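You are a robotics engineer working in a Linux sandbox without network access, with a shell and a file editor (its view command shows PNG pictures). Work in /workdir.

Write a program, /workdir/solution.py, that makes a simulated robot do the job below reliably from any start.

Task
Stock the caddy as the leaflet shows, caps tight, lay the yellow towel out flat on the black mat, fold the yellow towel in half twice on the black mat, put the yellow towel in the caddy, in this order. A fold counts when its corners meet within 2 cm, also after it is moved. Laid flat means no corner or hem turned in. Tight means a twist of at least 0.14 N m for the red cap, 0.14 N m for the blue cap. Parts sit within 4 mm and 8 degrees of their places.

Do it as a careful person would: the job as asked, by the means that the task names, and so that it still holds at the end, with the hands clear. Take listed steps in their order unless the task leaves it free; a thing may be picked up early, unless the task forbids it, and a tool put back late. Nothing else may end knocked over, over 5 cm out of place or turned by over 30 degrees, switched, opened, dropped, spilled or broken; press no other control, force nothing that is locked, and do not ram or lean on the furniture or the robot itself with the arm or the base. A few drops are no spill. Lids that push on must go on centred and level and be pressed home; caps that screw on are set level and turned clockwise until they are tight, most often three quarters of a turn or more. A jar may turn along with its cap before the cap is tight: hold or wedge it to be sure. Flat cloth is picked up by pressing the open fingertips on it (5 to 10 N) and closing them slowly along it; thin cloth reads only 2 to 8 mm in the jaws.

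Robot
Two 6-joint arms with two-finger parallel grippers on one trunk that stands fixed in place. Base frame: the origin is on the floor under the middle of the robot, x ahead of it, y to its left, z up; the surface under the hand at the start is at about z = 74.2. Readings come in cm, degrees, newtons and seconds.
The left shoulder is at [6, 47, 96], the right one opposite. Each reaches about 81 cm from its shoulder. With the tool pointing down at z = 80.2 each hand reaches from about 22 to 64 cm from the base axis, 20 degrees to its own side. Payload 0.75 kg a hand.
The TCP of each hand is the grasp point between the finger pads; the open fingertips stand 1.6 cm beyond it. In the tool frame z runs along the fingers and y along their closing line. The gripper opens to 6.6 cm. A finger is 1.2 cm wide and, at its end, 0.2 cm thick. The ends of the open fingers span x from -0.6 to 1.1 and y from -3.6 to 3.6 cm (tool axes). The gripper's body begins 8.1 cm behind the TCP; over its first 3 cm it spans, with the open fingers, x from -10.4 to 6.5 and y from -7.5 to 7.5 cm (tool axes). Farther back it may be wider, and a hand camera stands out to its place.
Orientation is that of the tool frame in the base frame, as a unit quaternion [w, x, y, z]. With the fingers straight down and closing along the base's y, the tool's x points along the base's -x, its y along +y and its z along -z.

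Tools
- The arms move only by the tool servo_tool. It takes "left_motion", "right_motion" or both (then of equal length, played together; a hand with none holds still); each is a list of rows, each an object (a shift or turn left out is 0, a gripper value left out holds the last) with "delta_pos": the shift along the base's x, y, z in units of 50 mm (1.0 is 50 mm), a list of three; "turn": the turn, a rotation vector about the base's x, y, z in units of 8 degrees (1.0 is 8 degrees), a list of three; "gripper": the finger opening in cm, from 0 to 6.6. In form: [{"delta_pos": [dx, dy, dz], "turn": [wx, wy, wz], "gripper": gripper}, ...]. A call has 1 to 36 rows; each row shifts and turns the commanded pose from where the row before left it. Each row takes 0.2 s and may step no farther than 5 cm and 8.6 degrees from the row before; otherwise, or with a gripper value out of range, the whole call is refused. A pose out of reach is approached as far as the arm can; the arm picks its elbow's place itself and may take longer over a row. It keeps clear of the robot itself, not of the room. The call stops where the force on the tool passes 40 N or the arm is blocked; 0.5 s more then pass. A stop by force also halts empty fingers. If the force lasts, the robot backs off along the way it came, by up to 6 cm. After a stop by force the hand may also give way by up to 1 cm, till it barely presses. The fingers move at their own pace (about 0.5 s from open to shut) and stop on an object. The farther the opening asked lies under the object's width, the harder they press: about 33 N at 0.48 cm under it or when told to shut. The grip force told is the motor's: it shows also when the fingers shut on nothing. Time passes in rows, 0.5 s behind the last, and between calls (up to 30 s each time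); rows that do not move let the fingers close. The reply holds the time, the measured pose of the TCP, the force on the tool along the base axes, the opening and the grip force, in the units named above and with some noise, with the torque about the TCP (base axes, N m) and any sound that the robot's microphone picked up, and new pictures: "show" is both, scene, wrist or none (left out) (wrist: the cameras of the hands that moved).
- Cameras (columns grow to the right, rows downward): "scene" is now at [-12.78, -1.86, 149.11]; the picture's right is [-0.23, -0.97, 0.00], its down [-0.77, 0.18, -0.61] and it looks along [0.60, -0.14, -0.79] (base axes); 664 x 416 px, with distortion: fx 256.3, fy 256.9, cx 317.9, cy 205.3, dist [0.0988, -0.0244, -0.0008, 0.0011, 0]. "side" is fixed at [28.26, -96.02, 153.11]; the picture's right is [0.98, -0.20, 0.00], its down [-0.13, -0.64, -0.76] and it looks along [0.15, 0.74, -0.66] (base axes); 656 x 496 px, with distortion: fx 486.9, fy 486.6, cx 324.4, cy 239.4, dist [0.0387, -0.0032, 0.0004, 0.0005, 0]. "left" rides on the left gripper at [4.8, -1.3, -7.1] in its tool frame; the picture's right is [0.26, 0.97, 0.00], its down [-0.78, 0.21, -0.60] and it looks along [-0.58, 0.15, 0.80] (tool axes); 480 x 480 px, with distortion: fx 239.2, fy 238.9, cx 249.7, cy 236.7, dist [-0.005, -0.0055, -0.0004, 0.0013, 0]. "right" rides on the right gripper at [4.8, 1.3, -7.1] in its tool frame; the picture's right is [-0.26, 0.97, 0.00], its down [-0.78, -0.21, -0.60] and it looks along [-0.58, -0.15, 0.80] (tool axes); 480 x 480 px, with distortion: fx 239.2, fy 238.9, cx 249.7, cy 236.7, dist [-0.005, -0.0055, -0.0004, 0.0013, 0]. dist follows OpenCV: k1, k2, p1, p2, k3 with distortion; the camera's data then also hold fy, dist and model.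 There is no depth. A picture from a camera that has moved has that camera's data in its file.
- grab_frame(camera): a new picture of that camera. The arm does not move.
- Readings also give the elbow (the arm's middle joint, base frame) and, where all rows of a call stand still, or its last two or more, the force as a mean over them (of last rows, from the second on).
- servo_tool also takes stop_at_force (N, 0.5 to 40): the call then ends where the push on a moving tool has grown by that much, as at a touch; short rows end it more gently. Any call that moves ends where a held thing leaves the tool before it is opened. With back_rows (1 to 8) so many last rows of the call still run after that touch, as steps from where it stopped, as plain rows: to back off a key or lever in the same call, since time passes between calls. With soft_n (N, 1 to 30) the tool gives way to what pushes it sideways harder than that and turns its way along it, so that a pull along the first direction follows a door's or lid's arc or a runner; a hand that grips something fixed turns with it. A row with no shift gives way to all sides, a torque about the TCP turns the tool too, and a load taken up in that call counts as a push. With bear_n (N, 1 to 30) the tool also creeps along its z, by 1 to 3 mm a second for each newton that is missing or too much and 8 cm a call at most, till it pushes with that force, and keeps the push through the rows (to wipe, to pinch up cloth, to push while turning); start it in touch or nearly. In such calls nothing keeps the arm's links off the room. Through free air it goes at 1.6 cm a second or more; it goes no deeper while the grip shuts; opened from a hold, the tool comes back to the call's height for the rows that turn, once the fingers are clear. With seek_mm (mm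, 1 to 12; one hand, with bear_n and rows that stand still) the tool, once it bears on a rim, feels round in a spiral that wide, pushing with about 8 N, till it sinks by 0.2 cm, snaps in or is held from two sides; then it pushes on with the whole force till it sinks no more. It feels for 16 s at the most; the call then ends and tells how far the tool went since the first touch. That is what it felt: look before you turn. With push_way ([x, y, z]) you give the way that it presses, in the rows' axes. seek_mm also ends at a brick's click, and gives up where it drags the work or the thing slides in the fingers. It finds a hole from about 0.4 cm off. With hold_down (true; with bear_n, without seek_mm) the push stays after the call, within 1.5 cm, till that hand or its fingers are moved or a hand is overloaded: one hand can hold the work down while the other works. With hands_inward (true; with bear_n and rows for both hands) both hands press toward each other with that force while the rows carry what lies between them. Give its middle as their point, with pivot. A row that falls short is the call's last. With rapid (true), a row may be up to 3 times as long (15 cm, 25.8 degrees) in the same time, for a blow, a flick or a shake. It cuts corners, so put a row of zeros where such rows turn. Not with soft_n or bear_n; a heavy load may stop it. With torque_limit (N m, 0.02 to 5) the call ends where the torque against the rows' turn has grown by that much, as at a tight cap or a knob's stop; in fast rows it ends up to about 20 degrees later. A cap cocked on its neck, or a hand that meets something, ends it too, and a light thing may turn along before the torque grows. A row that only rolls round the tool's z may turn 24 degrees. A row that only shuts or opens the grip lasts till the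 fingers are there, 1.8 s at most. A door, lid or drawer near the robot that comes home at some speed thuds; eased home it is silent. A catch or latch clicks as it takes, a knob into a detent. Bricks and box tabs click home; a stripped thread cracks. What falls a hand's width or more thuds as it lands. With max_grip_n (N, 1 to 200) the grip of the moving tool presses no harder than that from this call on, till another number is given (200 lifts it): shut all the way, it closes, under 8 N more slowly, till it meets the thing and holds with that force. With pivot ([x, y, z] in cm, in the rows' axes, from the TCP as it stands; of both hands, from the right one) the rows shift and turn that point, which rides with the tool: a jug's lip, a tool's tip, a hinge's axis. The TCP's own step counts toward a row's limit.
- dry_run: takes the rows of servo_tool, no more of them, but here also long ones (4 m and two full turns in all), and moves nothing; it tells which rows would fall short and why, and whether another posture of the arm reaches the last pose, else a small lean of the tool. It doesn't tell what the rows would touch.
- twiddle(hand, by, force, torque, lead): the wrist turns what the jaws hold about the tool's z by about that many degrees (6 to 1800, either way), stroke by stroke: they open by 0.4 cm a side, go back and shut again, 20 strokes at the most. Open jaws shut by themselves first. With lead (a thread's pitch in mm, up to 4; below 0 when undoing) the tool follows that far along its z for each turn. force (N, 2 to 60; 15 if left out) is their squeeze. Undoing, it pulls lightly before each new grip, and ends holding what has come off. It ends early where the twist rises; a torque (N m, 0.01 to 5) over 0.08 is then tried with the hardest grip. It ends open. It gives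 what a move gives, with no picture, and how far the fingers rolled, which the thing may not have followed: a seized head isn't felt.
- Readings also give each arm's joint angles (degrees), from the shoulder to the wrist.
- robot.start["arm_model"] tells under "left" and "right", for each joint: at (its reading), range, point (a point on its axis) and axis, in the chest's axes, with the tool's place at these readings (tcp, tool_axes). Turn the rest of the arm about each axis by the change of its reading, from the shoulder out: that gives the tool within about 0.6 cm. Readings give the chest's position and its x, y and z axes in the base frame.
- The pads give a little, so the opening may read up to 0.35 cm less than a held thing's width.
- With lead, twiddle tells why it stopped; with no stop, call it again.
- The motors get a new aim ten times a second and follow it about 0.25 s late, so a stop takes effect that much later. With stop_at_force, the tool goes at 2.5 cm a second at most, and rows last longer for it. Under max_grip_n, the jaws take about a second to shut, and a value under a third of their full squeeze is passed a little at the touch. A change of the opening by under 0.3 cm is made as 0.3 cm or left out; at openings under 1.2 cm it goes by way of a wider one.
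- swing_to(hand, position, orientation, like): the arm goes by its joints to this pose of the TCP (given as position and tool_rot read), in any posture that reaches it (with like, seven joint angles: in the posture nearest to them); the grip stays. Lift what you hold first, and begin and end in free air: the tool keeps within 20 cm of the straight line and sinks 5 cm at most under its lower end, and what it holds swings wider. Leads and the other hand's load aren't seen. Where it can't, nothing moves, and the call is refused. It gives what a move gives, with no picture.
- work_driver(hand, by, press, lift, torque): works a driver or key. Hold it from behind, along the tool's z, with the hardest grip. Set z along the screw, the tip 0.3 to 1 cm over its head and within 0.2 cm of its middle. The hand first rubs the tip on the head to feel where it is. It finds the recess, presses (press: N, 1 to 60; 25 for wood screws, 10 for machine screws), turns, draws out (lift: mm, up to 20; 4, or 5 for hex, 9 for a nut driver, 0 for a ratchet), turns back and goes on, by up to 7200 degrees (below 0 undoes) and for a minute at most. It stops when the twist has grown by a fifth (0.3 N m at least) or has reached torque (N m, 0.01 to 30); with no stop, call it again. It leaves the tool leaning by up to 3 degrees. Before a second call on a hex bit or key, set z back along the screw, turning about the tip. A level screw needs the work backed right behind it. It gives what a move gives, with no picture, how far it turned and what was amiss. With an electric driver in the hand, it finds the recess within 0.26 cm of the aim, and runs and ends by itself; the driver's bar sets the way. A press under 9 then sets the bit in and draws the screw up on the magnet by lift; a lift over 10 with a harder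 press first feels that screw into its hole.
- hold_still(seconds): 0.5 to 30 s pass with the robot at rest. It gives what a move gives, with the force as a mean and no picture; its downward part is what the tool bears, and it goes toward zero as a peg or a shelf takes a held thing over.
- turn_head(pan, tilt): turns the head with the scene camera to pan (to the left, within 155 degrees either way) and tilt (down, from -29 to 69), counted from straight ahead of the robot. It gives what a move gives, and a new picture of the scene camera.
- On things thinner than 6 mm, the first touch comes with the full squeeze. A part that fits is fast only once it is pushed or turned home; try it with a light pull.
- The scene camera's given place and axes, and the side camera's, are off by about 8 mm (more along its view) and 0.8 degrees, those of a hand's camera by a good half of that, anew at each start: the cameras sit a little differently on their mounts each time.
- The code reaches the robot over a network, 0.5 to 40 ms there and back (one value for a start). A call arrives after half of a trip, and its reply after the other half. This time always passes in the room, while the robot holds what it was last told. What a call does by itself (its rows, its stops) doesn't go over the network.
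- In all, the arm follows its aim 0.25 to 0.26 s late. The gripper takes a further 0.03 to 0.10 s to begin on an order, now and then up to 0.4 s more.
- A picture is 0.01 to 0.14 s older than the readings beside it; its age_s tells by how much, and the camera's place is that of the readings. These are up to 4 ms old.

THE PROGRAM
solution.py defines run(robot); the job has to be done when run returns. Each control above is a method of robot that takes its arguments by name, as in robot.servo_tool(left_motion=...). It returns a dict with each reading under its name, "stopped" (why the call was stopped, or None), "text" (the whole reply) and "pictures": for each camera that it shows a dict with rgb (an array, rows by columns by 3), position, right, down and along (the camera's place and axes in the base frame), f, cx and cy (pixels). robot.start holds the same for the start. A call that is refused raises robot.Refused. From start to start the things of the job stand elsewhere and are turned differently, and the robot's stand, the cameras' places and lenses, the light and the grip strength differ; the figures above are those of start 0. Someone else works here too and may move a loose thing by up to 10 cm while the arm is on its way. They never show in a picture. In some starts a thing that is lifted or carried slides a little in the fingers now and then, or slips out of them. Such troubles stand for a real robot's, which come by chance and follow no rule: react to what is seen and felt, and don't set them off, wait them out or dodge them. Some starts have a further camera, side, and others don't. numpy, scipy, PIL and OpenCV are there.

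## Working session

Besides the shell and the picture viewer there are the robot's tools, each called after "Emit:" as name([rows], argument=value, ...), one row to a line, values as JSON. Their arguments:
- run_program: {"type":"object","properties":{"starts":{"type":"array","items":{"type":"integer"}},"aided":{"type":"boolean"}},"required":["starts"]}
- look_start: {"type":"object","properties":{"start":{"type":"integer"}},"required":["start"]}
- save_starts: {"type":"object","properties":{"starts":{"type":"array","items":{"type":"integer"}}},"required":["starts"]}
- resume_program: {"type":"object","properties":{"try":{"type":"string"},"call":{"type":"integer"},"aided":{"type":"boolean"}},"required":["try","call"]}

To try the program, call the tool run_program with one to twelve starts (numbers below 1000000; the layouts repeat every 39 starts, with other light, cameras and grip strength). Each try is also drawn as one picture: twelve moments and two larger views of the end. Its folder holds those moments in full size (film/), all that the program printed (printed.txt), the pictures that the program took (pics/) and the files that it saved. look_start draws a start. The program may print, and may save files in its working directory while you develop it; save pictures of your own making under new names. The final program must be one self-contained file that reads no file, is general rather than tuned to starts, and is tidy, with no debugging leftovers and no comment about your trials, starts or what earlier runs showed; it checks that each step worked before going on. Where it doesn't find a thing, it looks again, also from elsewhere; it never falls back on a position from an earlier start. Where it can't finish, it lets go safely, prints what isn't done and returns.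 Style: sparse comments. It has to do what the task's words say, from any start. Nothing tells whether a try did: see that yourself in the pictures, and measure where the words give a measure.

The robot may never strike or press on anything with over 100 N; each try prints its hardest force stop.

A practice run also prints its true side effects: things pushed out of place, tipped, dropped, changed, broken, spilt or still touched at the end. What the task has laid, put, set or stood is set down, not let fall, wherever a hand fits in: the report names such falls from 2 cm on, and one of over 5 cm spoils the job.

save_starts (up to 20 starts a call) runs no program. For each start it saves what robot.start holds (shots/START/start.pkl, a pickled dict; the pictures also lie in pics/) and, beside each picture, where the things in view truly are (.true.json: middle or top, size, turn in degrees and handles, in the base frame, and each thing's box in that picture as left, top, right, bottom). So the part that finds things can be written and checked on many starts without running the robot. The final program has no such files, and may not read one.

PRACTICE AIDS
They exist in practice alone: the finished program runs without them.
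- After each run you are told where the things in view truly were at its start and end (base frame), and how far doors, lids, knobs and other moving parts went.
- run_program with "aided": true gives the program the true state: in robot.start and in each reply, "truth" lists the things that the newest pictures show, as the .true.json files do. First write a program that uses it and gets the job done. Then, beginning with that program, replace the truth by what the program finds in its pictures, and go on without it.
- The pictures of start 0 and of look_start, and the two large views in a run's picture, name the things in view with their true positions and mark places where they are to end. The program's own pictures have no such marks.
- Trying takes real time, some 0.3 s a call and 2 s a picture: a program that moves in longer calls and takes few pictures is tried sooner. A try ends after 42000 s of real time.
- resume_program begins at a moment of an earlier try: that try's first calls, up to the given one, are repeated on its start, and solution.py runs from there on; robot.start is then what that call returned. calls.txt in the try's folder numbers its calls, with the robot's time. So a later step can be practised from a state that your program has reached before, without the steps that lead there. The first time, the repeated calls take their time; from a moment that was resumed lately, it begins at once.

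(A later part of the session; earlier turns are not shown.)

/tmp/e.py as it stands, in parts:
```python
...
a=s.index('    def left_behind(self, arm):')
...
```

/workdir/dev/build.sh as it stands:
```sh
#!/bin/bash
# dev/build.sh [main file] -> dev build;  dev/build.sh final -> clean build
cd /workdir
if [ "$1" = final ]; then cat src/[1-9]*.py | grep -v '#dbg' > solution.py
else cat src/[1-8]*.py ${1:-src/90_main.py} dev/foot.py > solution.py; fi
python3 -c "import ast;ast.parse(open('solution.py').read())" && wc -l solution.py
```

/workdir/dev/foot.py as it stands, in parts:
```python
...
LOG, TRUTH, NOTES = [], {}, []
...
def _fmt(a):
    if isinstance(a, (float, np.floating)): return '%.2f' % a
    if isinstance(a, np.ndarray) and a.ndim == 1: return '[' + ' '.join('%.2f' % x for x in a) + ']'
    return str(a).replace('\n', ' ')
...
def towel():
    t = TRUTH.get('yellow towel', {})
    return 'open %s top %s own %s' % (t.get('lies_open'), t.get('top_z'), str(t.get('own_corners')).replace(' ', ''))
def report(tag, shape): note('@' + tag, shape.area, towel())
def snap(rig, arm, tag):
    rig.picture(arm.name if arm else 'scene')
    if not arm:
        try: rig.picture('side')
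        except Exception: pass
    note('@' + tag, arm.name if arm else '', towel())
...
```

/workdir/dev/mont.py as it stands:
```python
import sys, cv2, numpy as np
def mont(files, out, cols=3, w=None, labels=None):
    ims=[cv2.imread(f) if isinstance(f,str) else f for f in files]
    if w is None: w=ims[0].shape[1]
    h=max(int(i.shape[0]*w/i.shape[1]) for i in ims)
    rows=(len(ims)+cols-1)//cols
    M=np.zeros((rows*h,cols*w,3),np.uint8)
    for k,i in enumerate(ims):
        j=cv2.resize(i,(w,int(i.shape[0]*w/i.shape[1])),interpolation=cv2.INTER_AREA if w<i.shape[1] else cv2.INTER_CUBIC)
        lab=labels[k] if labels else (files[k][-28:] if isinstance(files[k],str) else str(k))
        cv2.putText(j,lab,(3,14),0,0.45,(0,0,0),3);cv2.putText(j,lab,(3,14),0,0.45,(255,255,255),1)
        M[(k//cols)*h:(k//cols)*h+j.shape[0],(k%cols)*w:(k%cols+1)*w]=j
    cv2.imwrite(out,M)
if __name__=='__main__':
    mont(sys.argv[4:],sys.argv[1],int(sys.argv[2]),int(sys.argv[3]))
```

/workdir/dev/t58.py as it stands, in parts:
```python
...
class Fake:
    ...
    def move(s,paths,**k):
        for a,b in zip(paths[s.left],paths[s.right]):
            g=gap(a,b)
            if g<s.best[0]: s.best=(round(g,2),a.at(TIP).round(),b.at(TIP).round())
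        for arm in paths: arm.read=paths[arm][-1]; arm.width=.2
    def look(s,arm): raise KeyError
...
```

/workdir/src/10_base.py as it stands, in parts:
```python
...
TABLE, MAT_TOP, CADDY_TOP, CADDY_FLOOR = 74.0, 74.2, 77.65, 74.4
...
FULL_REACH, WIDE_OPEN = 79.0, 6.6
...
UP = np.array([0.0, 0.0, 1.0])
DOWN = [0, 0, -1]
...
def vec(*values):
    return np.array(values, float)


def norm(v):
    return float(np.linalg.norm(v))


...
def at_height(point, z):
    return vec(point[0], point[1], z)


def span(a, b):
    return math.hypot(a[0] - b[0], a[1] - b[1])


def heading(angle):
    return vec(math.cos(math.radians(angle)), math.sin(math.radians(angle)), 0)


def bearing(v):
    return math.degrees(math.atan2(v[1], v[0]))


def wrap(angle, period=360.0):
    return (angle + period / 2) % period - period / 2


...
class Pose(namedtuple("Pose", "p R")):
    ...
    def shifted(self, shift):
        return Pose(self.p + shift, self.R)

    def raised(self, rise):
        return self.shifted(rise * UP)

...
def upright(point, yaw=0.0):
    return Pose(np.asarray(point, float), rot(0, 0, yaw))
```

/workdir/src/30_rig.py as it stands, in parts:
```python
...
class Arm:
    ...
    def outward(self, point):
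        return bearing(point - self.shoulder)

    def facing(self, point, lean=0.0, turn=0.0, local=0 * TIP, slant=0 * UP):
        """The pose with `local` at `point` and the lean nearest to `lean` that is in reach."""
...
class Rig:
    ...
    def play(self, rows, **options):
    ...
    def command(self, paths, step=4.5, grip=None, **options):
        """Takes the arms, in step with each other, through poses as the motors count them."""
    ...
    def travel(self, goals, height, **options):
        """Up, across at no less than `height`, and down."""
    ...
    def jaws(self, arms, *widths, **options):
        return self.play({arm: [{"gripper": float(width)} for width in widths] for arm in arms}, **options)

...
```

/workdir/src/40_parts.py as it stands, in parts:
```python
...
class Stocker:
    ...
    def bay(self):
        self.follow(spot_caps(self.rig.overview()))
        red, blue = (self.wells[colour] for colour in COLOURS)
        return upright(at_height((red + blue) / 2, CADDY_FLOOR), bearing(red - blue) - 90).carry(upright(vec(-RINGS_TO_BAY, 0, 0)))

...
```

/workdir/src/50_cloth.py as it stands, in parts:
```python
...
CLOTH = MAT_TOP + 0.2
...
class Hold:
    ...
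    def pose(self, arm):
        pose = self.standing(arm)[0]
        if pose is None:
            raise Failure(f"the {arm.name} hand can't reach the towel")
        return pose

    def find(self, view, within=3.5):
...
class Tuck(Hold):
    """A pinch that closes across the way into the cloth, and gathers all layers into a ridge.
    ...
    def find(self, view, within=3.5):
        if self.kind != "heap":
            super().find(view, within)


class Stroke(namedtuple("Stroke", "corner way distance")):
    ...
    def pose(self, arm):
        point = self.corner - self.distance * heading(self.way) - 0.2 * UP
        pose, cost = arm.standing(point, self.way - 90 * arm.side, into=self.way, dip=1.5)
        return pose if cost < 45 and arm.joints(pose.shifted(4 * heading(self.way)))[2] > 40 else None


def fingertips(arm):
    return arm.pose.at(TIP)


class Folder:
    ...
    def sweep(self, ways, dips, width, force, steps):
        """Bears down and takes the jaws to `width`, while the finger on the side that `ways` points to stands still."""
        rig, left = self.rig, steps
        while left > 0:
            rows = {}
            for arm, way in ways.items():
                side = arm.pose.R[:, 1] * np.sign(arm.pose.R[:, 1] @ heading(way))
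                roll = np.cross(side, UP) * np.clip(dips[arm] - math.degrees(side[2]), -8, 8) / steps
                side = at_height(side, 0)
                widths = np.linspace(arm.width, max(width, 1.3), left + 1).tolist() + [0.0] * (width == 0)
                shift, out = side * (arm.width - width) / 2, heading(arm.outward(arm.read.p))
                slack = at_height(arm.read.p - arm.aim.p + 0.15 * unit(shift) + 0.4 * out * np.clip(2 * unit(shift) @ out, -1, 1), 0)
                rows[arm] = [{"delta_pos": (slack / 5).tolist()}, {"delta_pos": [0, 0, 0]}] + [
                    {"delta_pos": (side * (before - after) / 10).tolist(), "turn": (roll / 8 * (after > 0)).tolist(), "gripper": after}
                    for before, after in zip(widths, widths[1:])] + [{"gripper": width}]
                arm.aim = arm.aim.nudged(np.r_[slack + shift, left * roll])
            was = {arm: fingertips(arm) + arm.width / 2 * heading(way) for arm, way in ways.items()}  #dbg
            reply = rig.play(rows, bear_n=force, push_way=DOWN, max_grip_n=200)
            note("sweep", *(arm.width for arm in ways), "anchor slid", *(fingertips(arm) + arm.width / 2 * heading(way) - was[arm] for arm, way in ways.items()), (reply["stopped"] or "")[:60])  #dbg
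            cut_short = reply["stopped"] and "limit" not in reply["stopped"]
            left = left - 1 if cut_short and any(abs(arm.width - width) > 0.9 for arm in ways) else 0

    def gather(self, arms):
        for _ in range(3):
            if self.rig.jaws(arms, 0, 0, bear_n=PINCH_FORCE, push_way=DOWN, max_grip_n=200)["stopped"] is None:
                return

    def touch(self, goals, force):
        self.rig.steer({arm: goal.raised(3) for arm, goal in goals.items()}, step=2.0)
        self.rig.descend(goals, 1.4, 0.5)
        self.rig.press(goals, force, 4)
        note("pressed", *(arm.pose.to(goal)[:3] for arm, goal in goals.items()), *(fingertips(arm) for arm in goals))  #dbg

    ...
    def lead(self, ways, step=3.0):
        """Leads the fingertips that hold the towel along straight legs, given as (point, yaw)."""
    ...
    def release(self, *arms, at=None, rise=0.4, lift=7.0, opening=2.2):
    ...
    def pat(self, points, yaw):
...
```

```bash
cd /workdir && cat dev/res.sh; cat dev/e25.py | head -5; ls dev/e2*; cat dev/res*.py 2>/dev/null | head -40; sed -n 565,575p runs/051_start4/calls.txt | cut -c1-150; grep -n "^5[67]. " runs/051_start4/notes.txt | cut -c1-170
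```

```text
#!/bin/bash
# dev/res.sh CALRUN exp.py : dev build for resume_program; exp.py defines go(rig, mat, folder)
cd /workdir
python3 - "$1" <<'PY' > /tmp/res_head.py
import sys,pickle,os
exec(open('/workdir/dev/lib.py').read())
import io,contextlib
with contextlib.redirect_stdout(io.StringIO()): r=Replay(sys.argv[1])
d=pickle.load(open(r.dir+'/cal.pkl','rb'))
print('CAL_RUN=%r'%sys.argv[1])
print('CAL=%r'%pickle.dumps(d,0))
print('''
def run(robot):
    d=pickle.loads(CAL); rig=Rig(robot); mat=Pose(*d['mat']); rig.scene_error,rig.scene_cast=d['scene']
    for a in rig.arms: a.offsets,m,a.cast=d[a.name]; a.mount=Pose(*m)
    pickle.dump(d,open('cal.pkl','wb'))
    go(rig,mat,Folder(rig,mat))
''')
PY
cat /tmp/res_head.py $2 > /tmp/res_main.py
dev/build.sh /tmp/res_main.py
def finish2(rig, f, shift):
    left, right = rig.arms; ahead = 1.6; along, across = heading(ahead), heading(ahead + 90)
    f.held = {arm: (fingertips(arm), wrap(ahead + yaw - arm.outward(fingertips(arm)))) for arm, yaw in ((left, -90), (right, -45))}
    f.slants = {right: 34 * across, left: -34 * across}
    mark = vec(50.1, -22.3, CLOTH); end = mark + shift + 7.2 * heading(ahead + 135); point = end + 3.5 * UP
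dev/e2.py
dev/e20.py
dev/e20_.py
dev/e21.py
dev/e21_.py
dev/e22.py
dev/e22_.py
dev/e23.py
dev/e23_.py
dev/e24.py
dev/e24_.py
dev/e25.py
dev/e25_.py
565 716.9 s grab_frame
566 718.2 s servo_tool
567 718.2 s grab_frame
568 721.0 s servo_tool
569 721.0 s grab_frame
570 726.2 s servo_tool
571 726.3 s grab_frame
572 726.4 s grab_frame
573 730.0 s servo_tool
574 730.0 s grab_frame
575 731.1 s servo_tool
312:562 pressed [-0.00 -0.09 -0.27] [46.25 -16.92 74.47]
313:563 @anchored right open 0.27 top 76.5 own [[49.5,-20.1,74.9],[50.3,-19.1,74.3],[49.5,-19.4,74.5],[51.2,-20.6,75.9]]
314:564 sweep 6.60 anchor slid [-0.09 0.76 0.08] 
315:565 @swept right open 0.28 top 76.5 own [[50.2,-20.1,74.8],[50.3,-19.1,74.3],[49.6,-19.4,74.5],[52.2,-20.9,74.3]]
316:567 @ironed right open 0.28 top 76.5 own [[50.3,-20.2,74.8],[50.3,-19.1,74.3],[49.5,-19.4,74.4],[52.0,-20.8,75.1]]
317:569 find square [52.02 -20.72 74.40] [2.03 -1.37 0.00] 1.19 96.82 [-1.43 1.40 0.00]
318:569 @sight right [50.20 -20.07 74.40] [52.02 -20.72 74.40] open 0.28 top 76.5 own [[50.3,-20.2,74.8],[50.3,-19.1,74.3],[49.5,-19.4,74.4],[52.0,-20.8,75.1]]
319:571 @survey 311.62 open 0.28 top 76.5 own [[50.3,-20.2,74.8],[50.3,-19.1,74.3],[49.5,-19.4,74.4],[52.0,-20.8,75.1]]
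320:571 state 311.62 -2.12 [16.55 17.05 14.80 17.26] 2.75 True 726.20 [35.75 -20.00] [52.75 -21.25] [54.00 -6.50] [37.00 -3.50]
321:578 creased [36.19 -8.17 74.60] [0.21 0.25 -0.16] 0.00
```

```bash
cd /workdir && cat > dev/e26_.py <<'EOF'
ORDER = [1, 2, 3, 0]
def show(tag):
    c = np.array(TRUTH['yellow towel']['own_corners'])[ORDER]; u, v = heading(-45), heading(45); d = c - c[0]
    sp = max(span(a, b) for a in c for b in c); s3 = max(norm(a - b) for a in c for b in c)
    print(len(LOG) - 1, tag, '%.1f %.1f' % (sp, s3), 'L1', _fmt(c[0][:2]), 'u', _fmt(d @ u), 'v', _fmt(d @ v), 'z', _fmt(c[:, 2] - 74))
def see(rig, tag):
    snap(rig, rig.right, tag); show(tag)
def creep(rig, arm, shift, force):
    end = fingertips(arm) + shift
    for _ in range(5):
        shift = at_height(end - fingertips(arm), 0)
        if norm(shift) < 0.2: break
        count = 1 + math.ceil(norm(shift) / 0.7); arm.aim = arm.aim.shifted(shift)
        rig.play({arm: [{"delta_pos": (shift / count / 5).tolist()}] * count}, bear_n=force, push_way=DOWN)
    arm.aim = Pose(arm.aim.p, arm.aim.R)
def vpinch(f, corner, way, gap, push, start=-0.5, aside=0.0):
    rig, arm = f.rig, f.rig.right
    hold = Tuck(corner, way, "square", start, gap, 0); f.slants = {}
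    rig.travel({arm: hold.pose(arm).raised(7)}, 84, grip=WIDE_OPEN)
    hold.find(rig.look(arm)); show("look"); hold.point = hold.point + aside * heading(way - 90)
    rig.jaws([arm], gap); f.touch({arm: hold.pose(arm)}, 3)
    if push: creep(rig, arm, push * heading(way), 3); see(rig, "pushed")
    f.gather([arm]); was = LOG[-1]["reply"]["right_finger_force"]
    rig.jaws([arm], 0, 0, max_grip_n=22); print("grip", arm.width, was, LOG[-1]["reply"]["right_finger_force"], fingertips(arm)); see(rig, "shut")
    at = fingertips(arm); arm.aim = Pose(arm.read.p, arm.aim.R)
    rig.move({arm: [arm.pose.raised(3)]}, step=0.8)
    f.held[arm] = fingertips(arm), wrap(bearing(arm.pose.R[:, 1]) - 90 - arm.outward(at))
    return at_height(at, CLOTH)
def carry(f, start, way, bay, length=21.0, rise=0.7, opening=2.2):
    rig, arm, slope = f.rig, f.rig.right, bay.R @ heading(-45); yaw = bearing(-slope)
    f.lead({arm: [(start + 3 * heading(way) + 7 * UP, None)]}, 2.0); see(rig, "peeled")
    f.lead({arm: [(start + 9 * heading(way) + (length + 6) * UP, None)]}, 2.0)
    f.lead({arm: [(bay.p - 11 * slope + (length + 6) * UP, yaw)] + [(bay.p - 11 * slope + (length + 2) * UP, yaw)] * 2}, 2.0); see(rig, "hang")
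    f.lead({arm: [(bay.p + by * slope + height * UP, yaw) for by, height in ((-10, length), (-3.5, length - 3), (2.5, length - 8), (7.5, 7), (9.5, 2.5))]}, 1.5)
    f.release(arm, rise=rise, opening=opening); show("freed")
    rig.travel({arm: arm.facing(bay.p + 3 * slope, 0, 30 * arm.side, vec(2, 0, 20))}, 88, grip=WIDE_OPEN); see(rig, "bay")
BAY = upright(vec(38.2, -44.5, CADDY_FLOOR))
EOF
cat dev/e26_.py > dev/e26.py; cat >> dev/e26.py <<'EOF'
def go(rig, mat, f):
    start = vpinch(f, vec(52, -20.7, CLOTH), 135, 2.6, 4.3, aside=-0.3)
    carry(f, start, 135, BAY)
EOF
dev/res.sh 051_start4 dev/e26.py
```

```text
1847 solution.py
```

Emit:
resume_program(try="051_start4", call=571, aided=true)

```text
start 4: the program ran to its end; ended at 770 s after 31 calls; force stops 0; side effects: none; picture: runs/052_start4/film.png
truly, at the start (base frame, cm): red sample bottle middle [33.3, 25.0, 78.3], turned 37.0 degrees; blue sample bottle middle [41.6, 32.3, 78.3], turned -90.0 degrees; red cap middle [46.0, 18.0, 74.8], turned -131.0 degrees; blue cap middle [33.6, 36.6, 74.8], turned -18.0 degrees; yellow towel middle [57.4, 28.3, 76.0], its own corners [[51.9, 26.6, 74.1], [56.5, 15.9, 74.7], [59.7, 19.6, 74.9], [55.7, 43.0, 75.0]], 19% lying open; black mat top [44.5, -8.0, 74.2], turned -90.0 degrees; caddy top [38.0, -44.5, 74.4], turned -90.0 degrees
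truly, at the end (base frame, cm): red sample bottle middle [52.7, -38.6, 78.7], turned 157.0 degrees; blue sample bottle middle [52.8, -50.3, 78.7], turned -8.0 degrees; red cap middle [52.7, -38.6, 82.5], turned -14.0 degrees; blue cap middle [52.8, -50.3, 82.5], turned 63.0 degrees; yellow towel middle [37.4, -40.9, 76.7], its own corners [[46.0, -51.4, 75.8], [35.2, -31.9, 75.6], [45.4, -49.5, 74.8], [46.6, -51.4, 75.3]], 22% lying open; black mat top [44.5, -8.0, 74.2], turned -90.0 degrees; caddy top [38.2, -44.5, 74.4], turned -90.0 degrees; caddy middle [41.7, -44.5, 75.8], turned -90.0 degrees; leaflet middle [80.1, -39.0, 87.3], turned -85.0 degrees
2 look 2.9 2.9 L1 [50.30 -19.10] u [0.00 -0.35 2.40 0.78] v [0.00 -0.78 0.00 -0.78] z [0.30 0.40 1.10 0.80]
13 pushed 1.1 2.0 L1 [48.90 -17.60] u [0.00 -0.49 0.49 0.14] v [0.00 -0.64 -0.07 -0.71] z [0.30 0.30 1.90 0.70]
grip 0.3 23.9 18.5 [ 48.19 -17.9   74.07]
16 shut 1.3 1.9 L1 [48.20 -17.90] u [0.00 -0.85 0.49 0.14] v [0.00 -0.00 0.07 -0.00] z [0.30 0.40 1.80 0.90]
19 peeled 5.1 7.4 L1 [47.10 -17.50] u [0.00 -5.09 -3.75 -4.10] v [0.00 -0.14 0.07 -0.14] z [0.30 5.30 6.70 5.90]
22 hang 3.9 24.3 L1 [32.10 -33.00] u [0.00 -1.77 -0.42 -0.85] v [0.00 -3.46 -3.39 -3.54] z [0.90 23.50 25.00 24.10]
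29 freed 22.6 22.6 L1 [35.20 -31.90] u [0.00 19.66 21.85 21.43] v [0.00 -5.23 -5.73 -6.15] z [1.60 0.80 1.30 1.80]
31 bay 22.6 22.6 L1 [35.20 -31.90] u [0.00 19.66 21.85 21.43] v [0.00 -5.23 -5.73 -6.15] z [1.60 0.80 1.30 1.80]
```

```bash
cd /workdir
python3 - <<'EOF'
import glob,sys
sys.path.insert(0,'/workdir/dev')
from mont import mont
fs=sorted(glob.glob('/workdir/runs/052_start4/pics/*_right.png')); print(fs[-7:])
mont(fs[-6:],'/workdir/v/a.png',3,480,[f[-14:] for f in fs[-6:]])
EOF
```

```text
['/workdir/runs/052_start4/pics/634_right.png', '/workdir/runs/052_start4/pics/637_right.png', '/workdir/runs/052_start4/pics/640_right.png', '/workdir/runs/052_start4/pics/643_right.png', '/workdir/runs/052_start4/pics/647_right.png', '/workdir/runs/052_start4/pics/651_right.png', '/workdir/runs/052_start4/pics/653_right.png']
```

View /workdir/v/a.png

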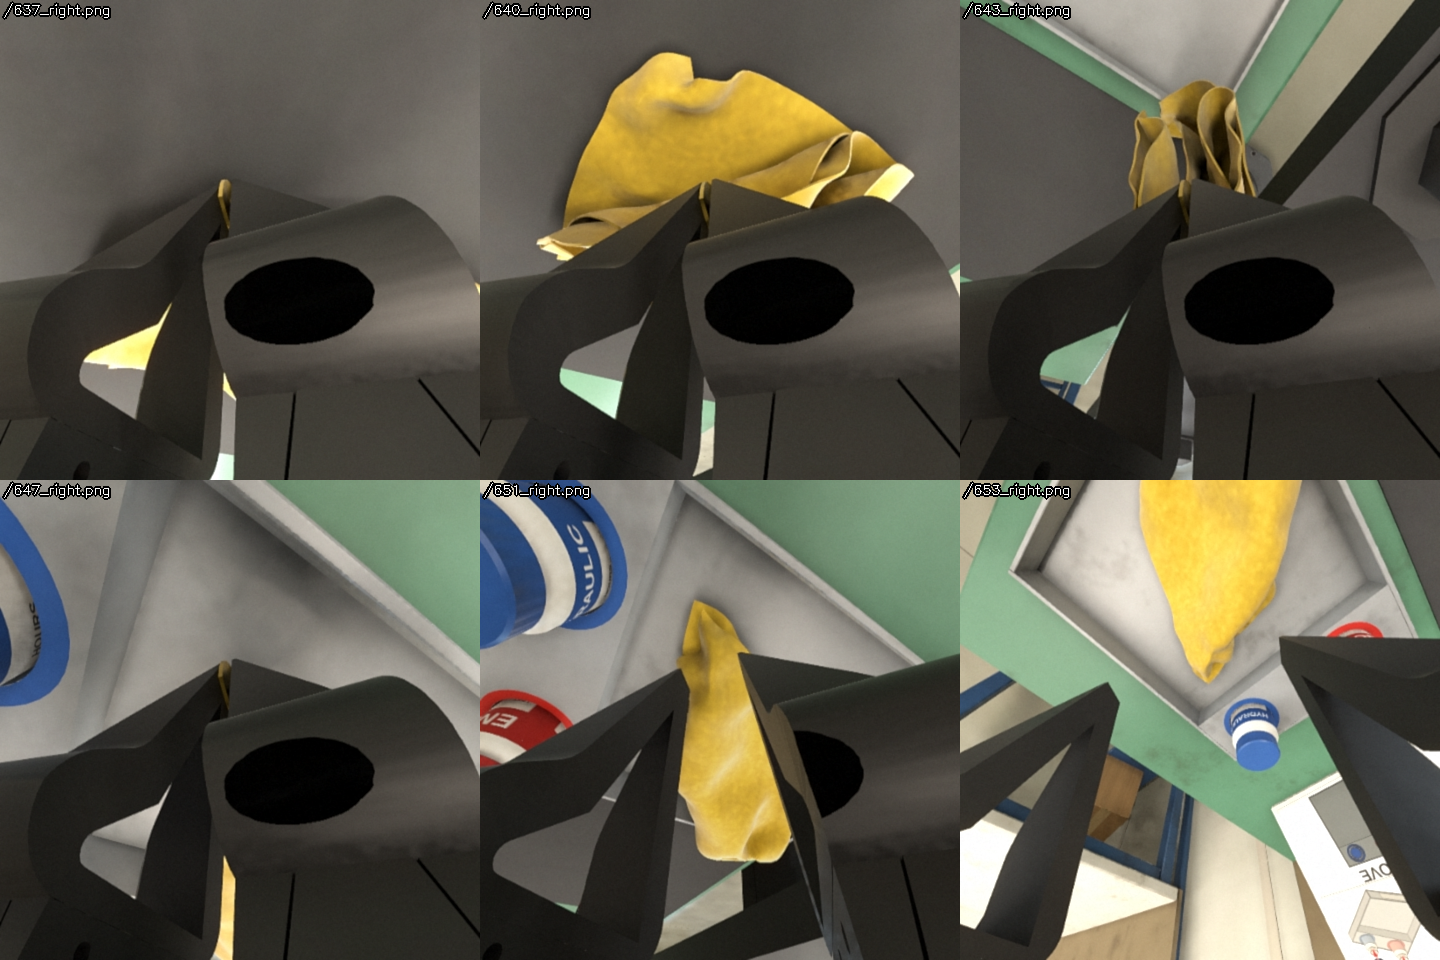

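```bash
cd /workdir && cat dev/e26_.py > dev/e26.py; cat >> dev/e26.py <<'EOF'
def go(rig, mat, f):
    start = vpinch(f, vec(52, -20.7, CLOTH), 135, 4.2, 5.2, aside=-0.3)
    carry(f, start, 135, BAY)
EOF
dev/res.sh 051_start4 dev/e26.py
```

```text
1847 solution.py
```

Emit:
resume_program(try="051_start4", call=571, aided=true)

```text
start 4: the program ran to its end; ended at 775 s after 31 calls; force stops 0; side effects: none; picture: runs/053_start4/film.png
truly, at the start (base frame, cm): red sample bottle middle [33.3, 25.0, 78.3], turned 37.0 degrees; blue sample bottle middle [41.6, 32.3, 78.3], turned -90.0 degrees; red cap middle [46.0, 18.0, 74.8], turned -131.0 degrees; blue cap middle [33.6, 36.6, 74.8], turned -18.0 degrees; yellow towel middle [57.4, 28.3, 76.0], its own corners [[51.9, 26.6, 74.1], [56.5, 15.9, 74.7], [59.7, 19.6, 74.9], [55.7, 43.0, 75.0]], 19% lying open; black mat top [44.5, -8.0, 74.2], turned -90.0 degrees; caddy top [38.0, -44.5, 74.4], turned -90.0 degrees
truly, at the end (base frame, cm): red sample bottle middle [52.7, -38.6, 78.7], turned 157.0 degrees; blue sample bottle middle [52.8, -50.3, 78.7], turned -8.0 degrees; red cap middle [52.7, -38.6, 82.5], turned -14.0 degrees; blue cap middle [52.8, -50.3, 82.5], turned 63.0 degrees; yellow towel middle [38.9, -45.1, 76.1], its own corners [[46.4, -52.0, 74.9], [45.4, -51.2, 74.5], [45.1, -51.2, 75.7], [47.3, -51.3, 75.1]], 21% lying open; black mat top [44.5, -8.0, 74.2], turned -90.0 degrees; caddy top [38.2, -44.5, 74.4], turned -90.0 degrees; caddy middle [41.7, -44.5, 75.8], turned -90.0 degrees; leaflet middle [80.1, -39.0, 87.3], turned -85.0 degrees
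2 look 2.9 2.9 L1 [50.30 -19.10] u [0.00 -0.35 2.40 0.78] v [0.00 -0.78 0.00 -0.78] z [0.30 0.40 1.10 0.80]
13 pushed 1.3 2.1 L1 [49.30 -17.40] u [0.00 -0.21 0.28 0.07] v [0.00 -0.78 0.42 -0.64] z [0.30 0.50 2.10 1.10]
grip 0.42 4.2 19.3 [ 47.55 -16.98  74.07]
16 shut 0.8 1.6 L1 [48.40 -17.70] u [0.00 -0.49 0.21 0.35] v [0.00 -0.21 0.21 -0.21] z [0.30 1.00 1.90 1.10]
19 peeled 0.9 1.6 L1 [44.70 -14.70] u [0.00 -0.49 0.28 0.42] v [0.00 -0.21 0.28 -0.14] z [5.40 6.10 6.90 6.20]
22 hang 1.0 1.2 L1 [30.00 -35.90] u [0.00 -0.35 0.42 0.64] v [0.00 -0.07 0.28 -0.07] z [24.10 24.40 25.20 24.50]
29 freed 2.2 2.3 L1 [45.40 -51.20] u [0.00 -0.21 1.41 1.27] v [0.00 -0.21 1.27 0.14] z [0.50 1.70 1.10 0.90]
31 bay 2.2 2.3 L1 [45.40 -51.20] u [0.00 -0.21 1.41 1.27] v [0.00 -0.21 1.27 0.14] z [0.50 1.70 1.10 0.90]
```

```bash
cd /workdir; grep -E "@down|@freed|open |led" runs/053_start4/notes.txt | tail -5 | cut -c1-200; cat > dev/last.py <<'EOF'
import glob,sys
sys.path.insert(0,'/workdir/dev')
from mont import mont
fs=sorted(glob.glob(f'/workdir/runs/{sys.argv[1]}/pics/*_right.png'),key=lambda f:int(f.split('/')[-1].split('_')[0])); n=int(sys.argv[2])
mont(fs[-n:],'/workdir/v/a.png',int(sys.argv[3]) if len(sys.argv)>3 else 4,360,[f[-13:] for f in fs[-n:]])
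EOF
python3 dev/last.py 053_start4 8
```

```text
23 led [43.23 -49.48 76.64] 0.39
26 @down right open 0.2 top 79.4 own [[46.3,-52.3,76.0],[45.8,-51.5,74.5],[45.7,-51.6,75.9],[46.5,-51.9,76.8]]
27 open [0.25 -0.09 0.04]
29 @freed right open 0.21 top 78.9 own [[46.4,-52.0,74.9],[45.4,-51.2,74.5],[45.1,-51.2,75.7],[47.3,-51.3,75.1]]
31 @bay right open 0.21 top 78.9 own [[46.4,-52.0,74.9],[45.4,-51.2,74.5],[45.1,-51.2,75.7],[47.3,-51.3,75.1]]
```

View /workdir/v/a.png

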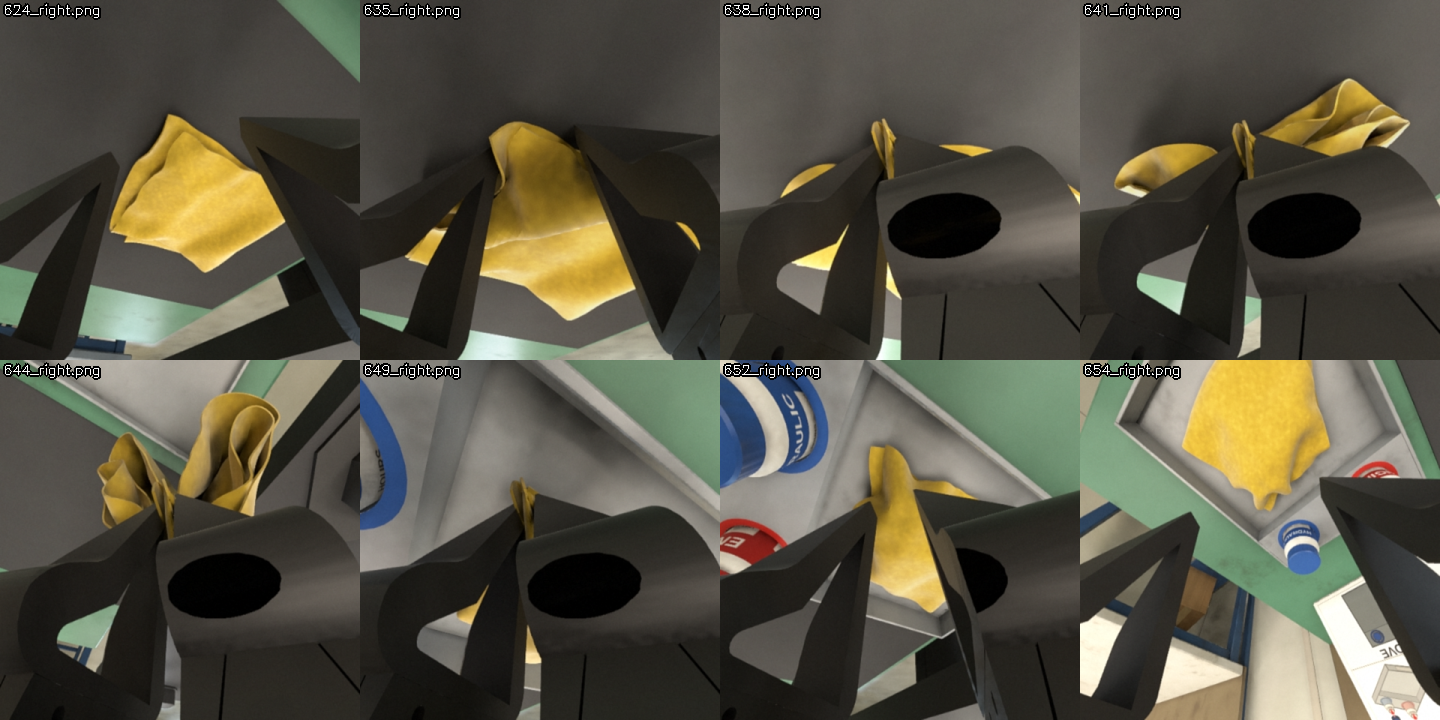

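```bash
cd /workdir && cat >> dev/e26_.py <<'EOF'
def tips():
    c = np.array(TRUTH['yellow towel']['own_corners'])[ORDER]; u = c @ heading(-45); v = c @ heading(45)
    return u.max(), u.min(), (v.max() + v.min()) / 2
def vp(f, gap, over=0.6, shut=True):
    """truth-guided V-push; over = how far the innermost tip is pushed"""
    rig, arm, way = f.rig, f.rig.right, 135; hi, lo, v = tips()
    hold = Tuck(at_height(hi * heading(-45) + v * heading(45), CLOTH), way, "heap", -0.5, gap, 0); f.slants = {}
    rig.travel({arm: hold.pose(arm).raised(4)}, 80, grip=gap); f.touch({arm: hold.pose(arm)}, 3)
    creep(rig, arm, (0.5 + hi - lo + gap / 2 - 0.8 + over) * heading(way), 3); see(rig, "pushed")
    if not shut:
        rig.command({arm: [Pose(arm.read.p, arm.aim.R), Pose(arm.read.p + 6 * UP, arm.aim.R)]}, step=2.0); see(rig, "up"); return
    f.gather([arm]); rig.jaws([arm], 0, 0, max_grip_n=22); print("grip", arm.width, LOG[-1]["reply"]["right_finger_force"], fingertips(arm)); see(rig, "shut")
    at = fingertips(arm); arm.aim = Pose(arm.read.p, arm.aim.R)
    f.held[arm] = at, wrap(bearing(arm.pose.R[:, 1]) - 90 - arm.outward(at))
    return at_height(at, CLOTH)
EOF
cat dev/e26_.py > dev/e26.py; cat >> dev/e26.py <<'EOF'
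def go(rig, mat, f):
    arm, out = rig.right, heading(-45); see(rig, "start")
    for k in range(2):
        start = vp(f, 3.6)
        rig.move({arm: [arm.pose.raised(3)]}, step=0.8)
        f.lead({arm: [(start - 3 * out + 9 * UP, None)]}, 2.0); see(rig, "peeled")
        f.lead({arm: [(start + 3 * out + 2 * UP, None)]}, 2.0)
        f.release(arm, rise=0.3, opening=1.4); show("freed")
    vp(f, 2.4, shut=False)
    start = vp(f, 2.4)
    rig.jaws([arm], 1.4); del f.held[arm]; rig.move({arm: [arm.pose.raised(6)]}, step=2.0); see(rig, "crimped")
    f.pat([start - 3.5 * out], 135); show("patted")
EOF
dev/res.sh 051_start4 dev/e26.py
```

```text
1871 solution.py
```

Emit:
resume_program(try="051_start4", call=571, aided=true)

```text
start 4: the program ran to its end; ended at 817 s after 83 calls; force stops 0; side effects: wj towel is still touched; picture: runs/054_start4/film.png
truly, at the start (base frame, cm): red sample bottle middle [33.3, 25.0, 78.3], turned 37.0 degrees; blue sample bottle middle [41.6, 32.3, 78.3], turned -90.0 degrees; red cap middle [46.0, 18.0, 74.8], turned -131.0 degrees; blue cap middle [33.6, 36.6, 74.8], turned -18.0 degrees; yellow towel middle [57.4, 28.3, 76.0], its own corners [[51.9, 26.6, 74.1], [56.5, 15.9, 74.7], [59.7, 19.6, 74.9], [55.7, 43.0, 75.0]], 19% lying open; black mat top [44.5, -8.0, 74.2], turned -90.0 degrees; caddy top [38.0, -44.5, 74.4], turned -90.0 degrees
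truly, at the end (base frame, cm): red sample bottle middle [52.7, -38.6, 78.7], turned 157.0 degrees; blue sample bottle middle [52.8, -50.3, 78.7], turned -8.0 degrees; red cap middle [52.7, -38.6, 82.5], turned -14.0 degrees; blue cap middle [52.8, -50.3, 82.5], turned 63.0 degrees; yellow towel middle [42.1, -12.1, 75.6], its own corners [[45.0, -15.1, 76.4], [45.2, -17.4, 74.3], [47.0, -15.5, 75.7], [43.2, -12.1, 77.2]], 19% lying open; black mat top [44.5, -8.0, 74.2], turned -90.0 degrees; caddy top [38.2, -44.5, 74.4], turned -90.0 degrees; caddy middle [41.7, -44.5, 75.8], turned -90.0 degrees; leaflet middle [80.1, -39.0, 87.3], turned -85.0 degrees
1 start 2.9 2.9 L1 [50.30 -19.10] u [0.00 -0.35 2.40 0.78] v [0.00 -0.78 0.00 -0.78] z [0.30 0.40 1.10 0.80]
12 pushed 1.3 2.1 L1 [49.30 -17.20] u [0.00 0.35 0.57 0.14] v [0.00 -1.20 -0.28 -1.13] z [0.30 0.30 2.20 1.00]
grip 0.48 19.0 [ 47.79 -17.27  74.08]
15 shut 0.5 2.5 L1 [48.20 -17.50] u [0.00 0.49 0.49 0.49] v [0.00 -0.07 0.21 -0.07] z [0.20 0.70 2.60 2.20]
18 peeled 0.8 2.6 L1 [44.10 -14.20] u [0.00 0.64 0.71 0.71] v [0.00 -0.07 0.28 0.00] z [7.00 7.60 9.50 9.10]
25 freed 2.1 9.8 L1 [50.90 -18.90] u [0.00 0.57 -1.27 -0.99] v [0.00 -0.99 -0.99 -1.84] z [0.40 1.20 10.10 9.40]
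34 pushed 3.1 3.2 L1 [48.80 -17.10] u [0.00 0.07 3.11 1.34] v [0.00 -0.07 -0.42 -2.33] z [0.30 0.50 0.80 0.40]
grip 0.63 25.8 [ 47.68 -17.33  74.28]
37 shut 2.6 3.0 L1 [47.80 -17.20] u [0.00 0.07 2.62 1.27] v [0.00 0.07 0.35 -1.13] z [0.30 0.40 1.70 0.40]
40 peeled 3.0 3.1 L1 [43.30 -13.30] u [0.00 0.14 2.90 1.20] v [0.00 0.00 0.92 -1.34] z [7.20 7.30 7.90 7.30]
47 freed 2.4 7.0 L1 [50.50 -19.40] u [0.00 0.35 1.77 1.41] v [0.00 0.07 -0.07 -1.98] z [0.30 0.70 6.50 6.90]
58 pushed 1.7 1.8 L1 [48.60 -18.30] u [0.00 0.21 0.85 1.70] v [0.00 -0.07 0.99 -0.14] z [0.30 0.50 1.00 0.80]
60 up 1.6 3.2 L1 [47.80 -18.40] u [0.00 0.42 0.85 1.56] v [0.00 0.00 1.41 0.28] z [0.30 0.30 2.30 3.10]
69 pushed 3.1 3.1 L1 [46.30 -16.00] u [0.00 0.57 0.64 2.33] v [0.00 -0.57 1.48 -1.06] z [0.30 0.20 0.70 0.30]
grip 0.21 30.1 [ 47.13 -16.79  74.21]
72 shut 3.3 3.4 L1 [46.10 -15.60] u [0.00 0.57 -0.14 2.40] v [0.00 -0.42 0.99 -1.13] z [0.30 0.20 0.90 0.30]
75 crimped 3.3 4.0 L1 [45.30 -15.70] u [0.00 -0.07 -2.62 0.42] v [0.00 -0.21 1.06 -0.28] z [1.70 2.10 4.50 4.10]
83 patted 5.7 6.4 L1 [45.20 -17.40] u [0.00 -0.07 -5.16 -1.77] v [0.00 2.62 2.33 1.48] z [0.30 1.70 3.20 2.40]
```

```bash
cd /workdir
cat dev/e26_.py > dev/e26.py; cat >> dev/e26.py <<'EOF'
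def go(rig, mat, f):
    arm, out = rig.right, heading(-45); see(rig, "start")
    for k in range(3):
        start = vp(f, 3.8)
        rig.move({arm: [arm.pose.raised(3)]}, step=0.8)
        f.lead({arm: [(start - 4 * out + 11 * UP, None)]}, 2.0); see(rig, "peeled")
        f.lead({arm: [(start + 1.5 * out + 6 * UP, None), (start + 3.5 * out + 2 * UP, None)]}, 2.0)
        f.release(arm, rise=0.3, opening=4.5); show("freed")
    vp(f, 2.8, shut=False)
EOF
dev/res.sh 051_start4 dev/e26.py
```

```text
1868 solution.py
```

Emit:
resume_program(try="051_start4", call=571, aided=true)

```text
start 4: the program ran to its end; ended at 805 s after 62 calls; force stops 0; side effects: none; picture: runs/055_start4/film.png
truly, at the start (base frame, cm): red sample bottle middle [33.3, 25.0, 78.3], turned 37.0 degrees; blue sample bottle middle [41.6, 32.3, 78.3], turned -90.0 degrees; red cap middle [46.0, 18.0, 74.8], turned -131.0 degrees; blue cap middle [33.6, 36.6, 74.8], turned -18.0 degrees; yellow towel middle [57.4, 28.3, 76.0], its own corners [[51.9, 26.6, 74.1], [56.5, 15.9, 74.7], [59.7, 19.6, 74.9], [55.7, 43.0, 75.0]], 19% lying open; black mat top [44.5, -8.0, 74.2], turned -90.0 degrees; caddy top [38.0, -44.5, 74.4], turned -90.0 degrees
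truly, at the end (base frame, cm): red sample bottle middle [52.7, -38.6, 78.7], turned 157.0 degrees; blue sample bottle middle [52.8, -50.3, 78.7], turned -8.0 degrees; red cap middle [52.7, -38.6, 82.5], turned -14.0 degrees; blue cap middle [52.8, -50.3, 82.5], turned 63.0 degrees; yellow towel middle [39.6, -9.2, 75.8], its own corners [[42.5, -13.0, 74.3], [40.3, -11.8, 74.3], [41.9, -13.5, 74.3], [44.0, -11.7, 75.3]], 16% lying open; black mat top [44.5, -8.0, 74.2], turned -90.0 degrees; caddy top [38.2, -44.5, 74.4], turned -90.0 degrees; caddy middle [41.7, -44.5, 75.8], turned -90.0 degrees
1 start 2.9 2.9 L1 [50.30 -19.10] u [0.00 -0.35 2.40 0.78] v [0.00 -0.78 0.00 -0.78] z [0.30 0.40 1.10 0.80]
9 pushed 1.3 2.2 L1 [49.60 -18.10] u [0.00 -0.14 0.57 0.07] v [0.00 -0.99 0.14 -0.78] z [0.30 0.40 2.20 1.00]
grip 0.42 19.6 [ 47.88 -17.28  74.1 ]
12 shut 1.0 2.1 L1 [48.60 -17.90] u [0.00 -0.71 0.28 -0.21] v [0.00 -0.00 0.28 -0.21] z [0.30 0.40 2.20 1.70]
15 peeled 4.3 11.6 L1 [44.90 -16.70] u [0.00 -3.96 -2.97 -3.39] v [0.00 1.56 1.98 1.56] z [0.30 9.60 11.30 10.80]
22 freed 8.1 8.3 L1 [44.90 -16.70] u [0.00 5.94 7.85 6.79] v [0.00 1.56 1.91 0.71] z [0.30 0.30 2.20 1.70]
33 pushed 2.8 3.4 L1 [43.10 -13.90] u [0.00 1.98 1.41 1.41] v [0.00 1.27 2.40 1.56] z [0.30 0.70 2.30 1.30]
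grip 0.63 19.1 [ 43.21 -14.33  74.09]
36 shut 2.4 2.8 L1 [42.60 -13.60] u [0.00 2.40 2.19 2.05] v [0.00 -0.42 0.35 -0.35] z [0.30 1.10 2.00 1.90]
39 peeled 2.0 11.1 L1 [42.60 -15.20] u [0.00 -1.48 -1.70 -1.77] v [0.00 0.21 0.99 0.21] z [0.30 10.20 11.20 11.10]
46 freed 5.8 5.9 L1 [42.80 -15.20] u [0.00 4.81 5.23 4.88] v [0.00 0.42 2.55 1.06] z [0.30 0.80 1.20 0.80]
57 pushed 3.7 3.8 L1 [40.30 -11.80] u [0.00 2.33 2.55 2.40] v [0.00 -0.07 2.69 0.71] z [0.30 0.30 1.30 0.30]
grip 0.0 22.7 [ 44.14 -15.37  74.07]
60 shut 3.7 3.8 L1 [40.30 -11.80] u [0.00 2.33 2.55 2.40] v [0.00 -0.07 2.69 0.71] z [0.30 0.30 1.30 0.30]
^^^^
  File "solution.py", line 1811, in go
    f.lead({arm: [(start - 4 * out + 11 * UP, None)]}, 2.0); see(rig, "peeled")
    ~~~~~~^^^^^^^^^^^^^^^^^^^^^^^^^^^^^^^^^^^^^^^^^^^^^^^^^
  File "solution.py", line 1289, in lead
    raise Failure("the towel is not in the fingers")
<run_path>.Failure: the towel is not in the fingers
```

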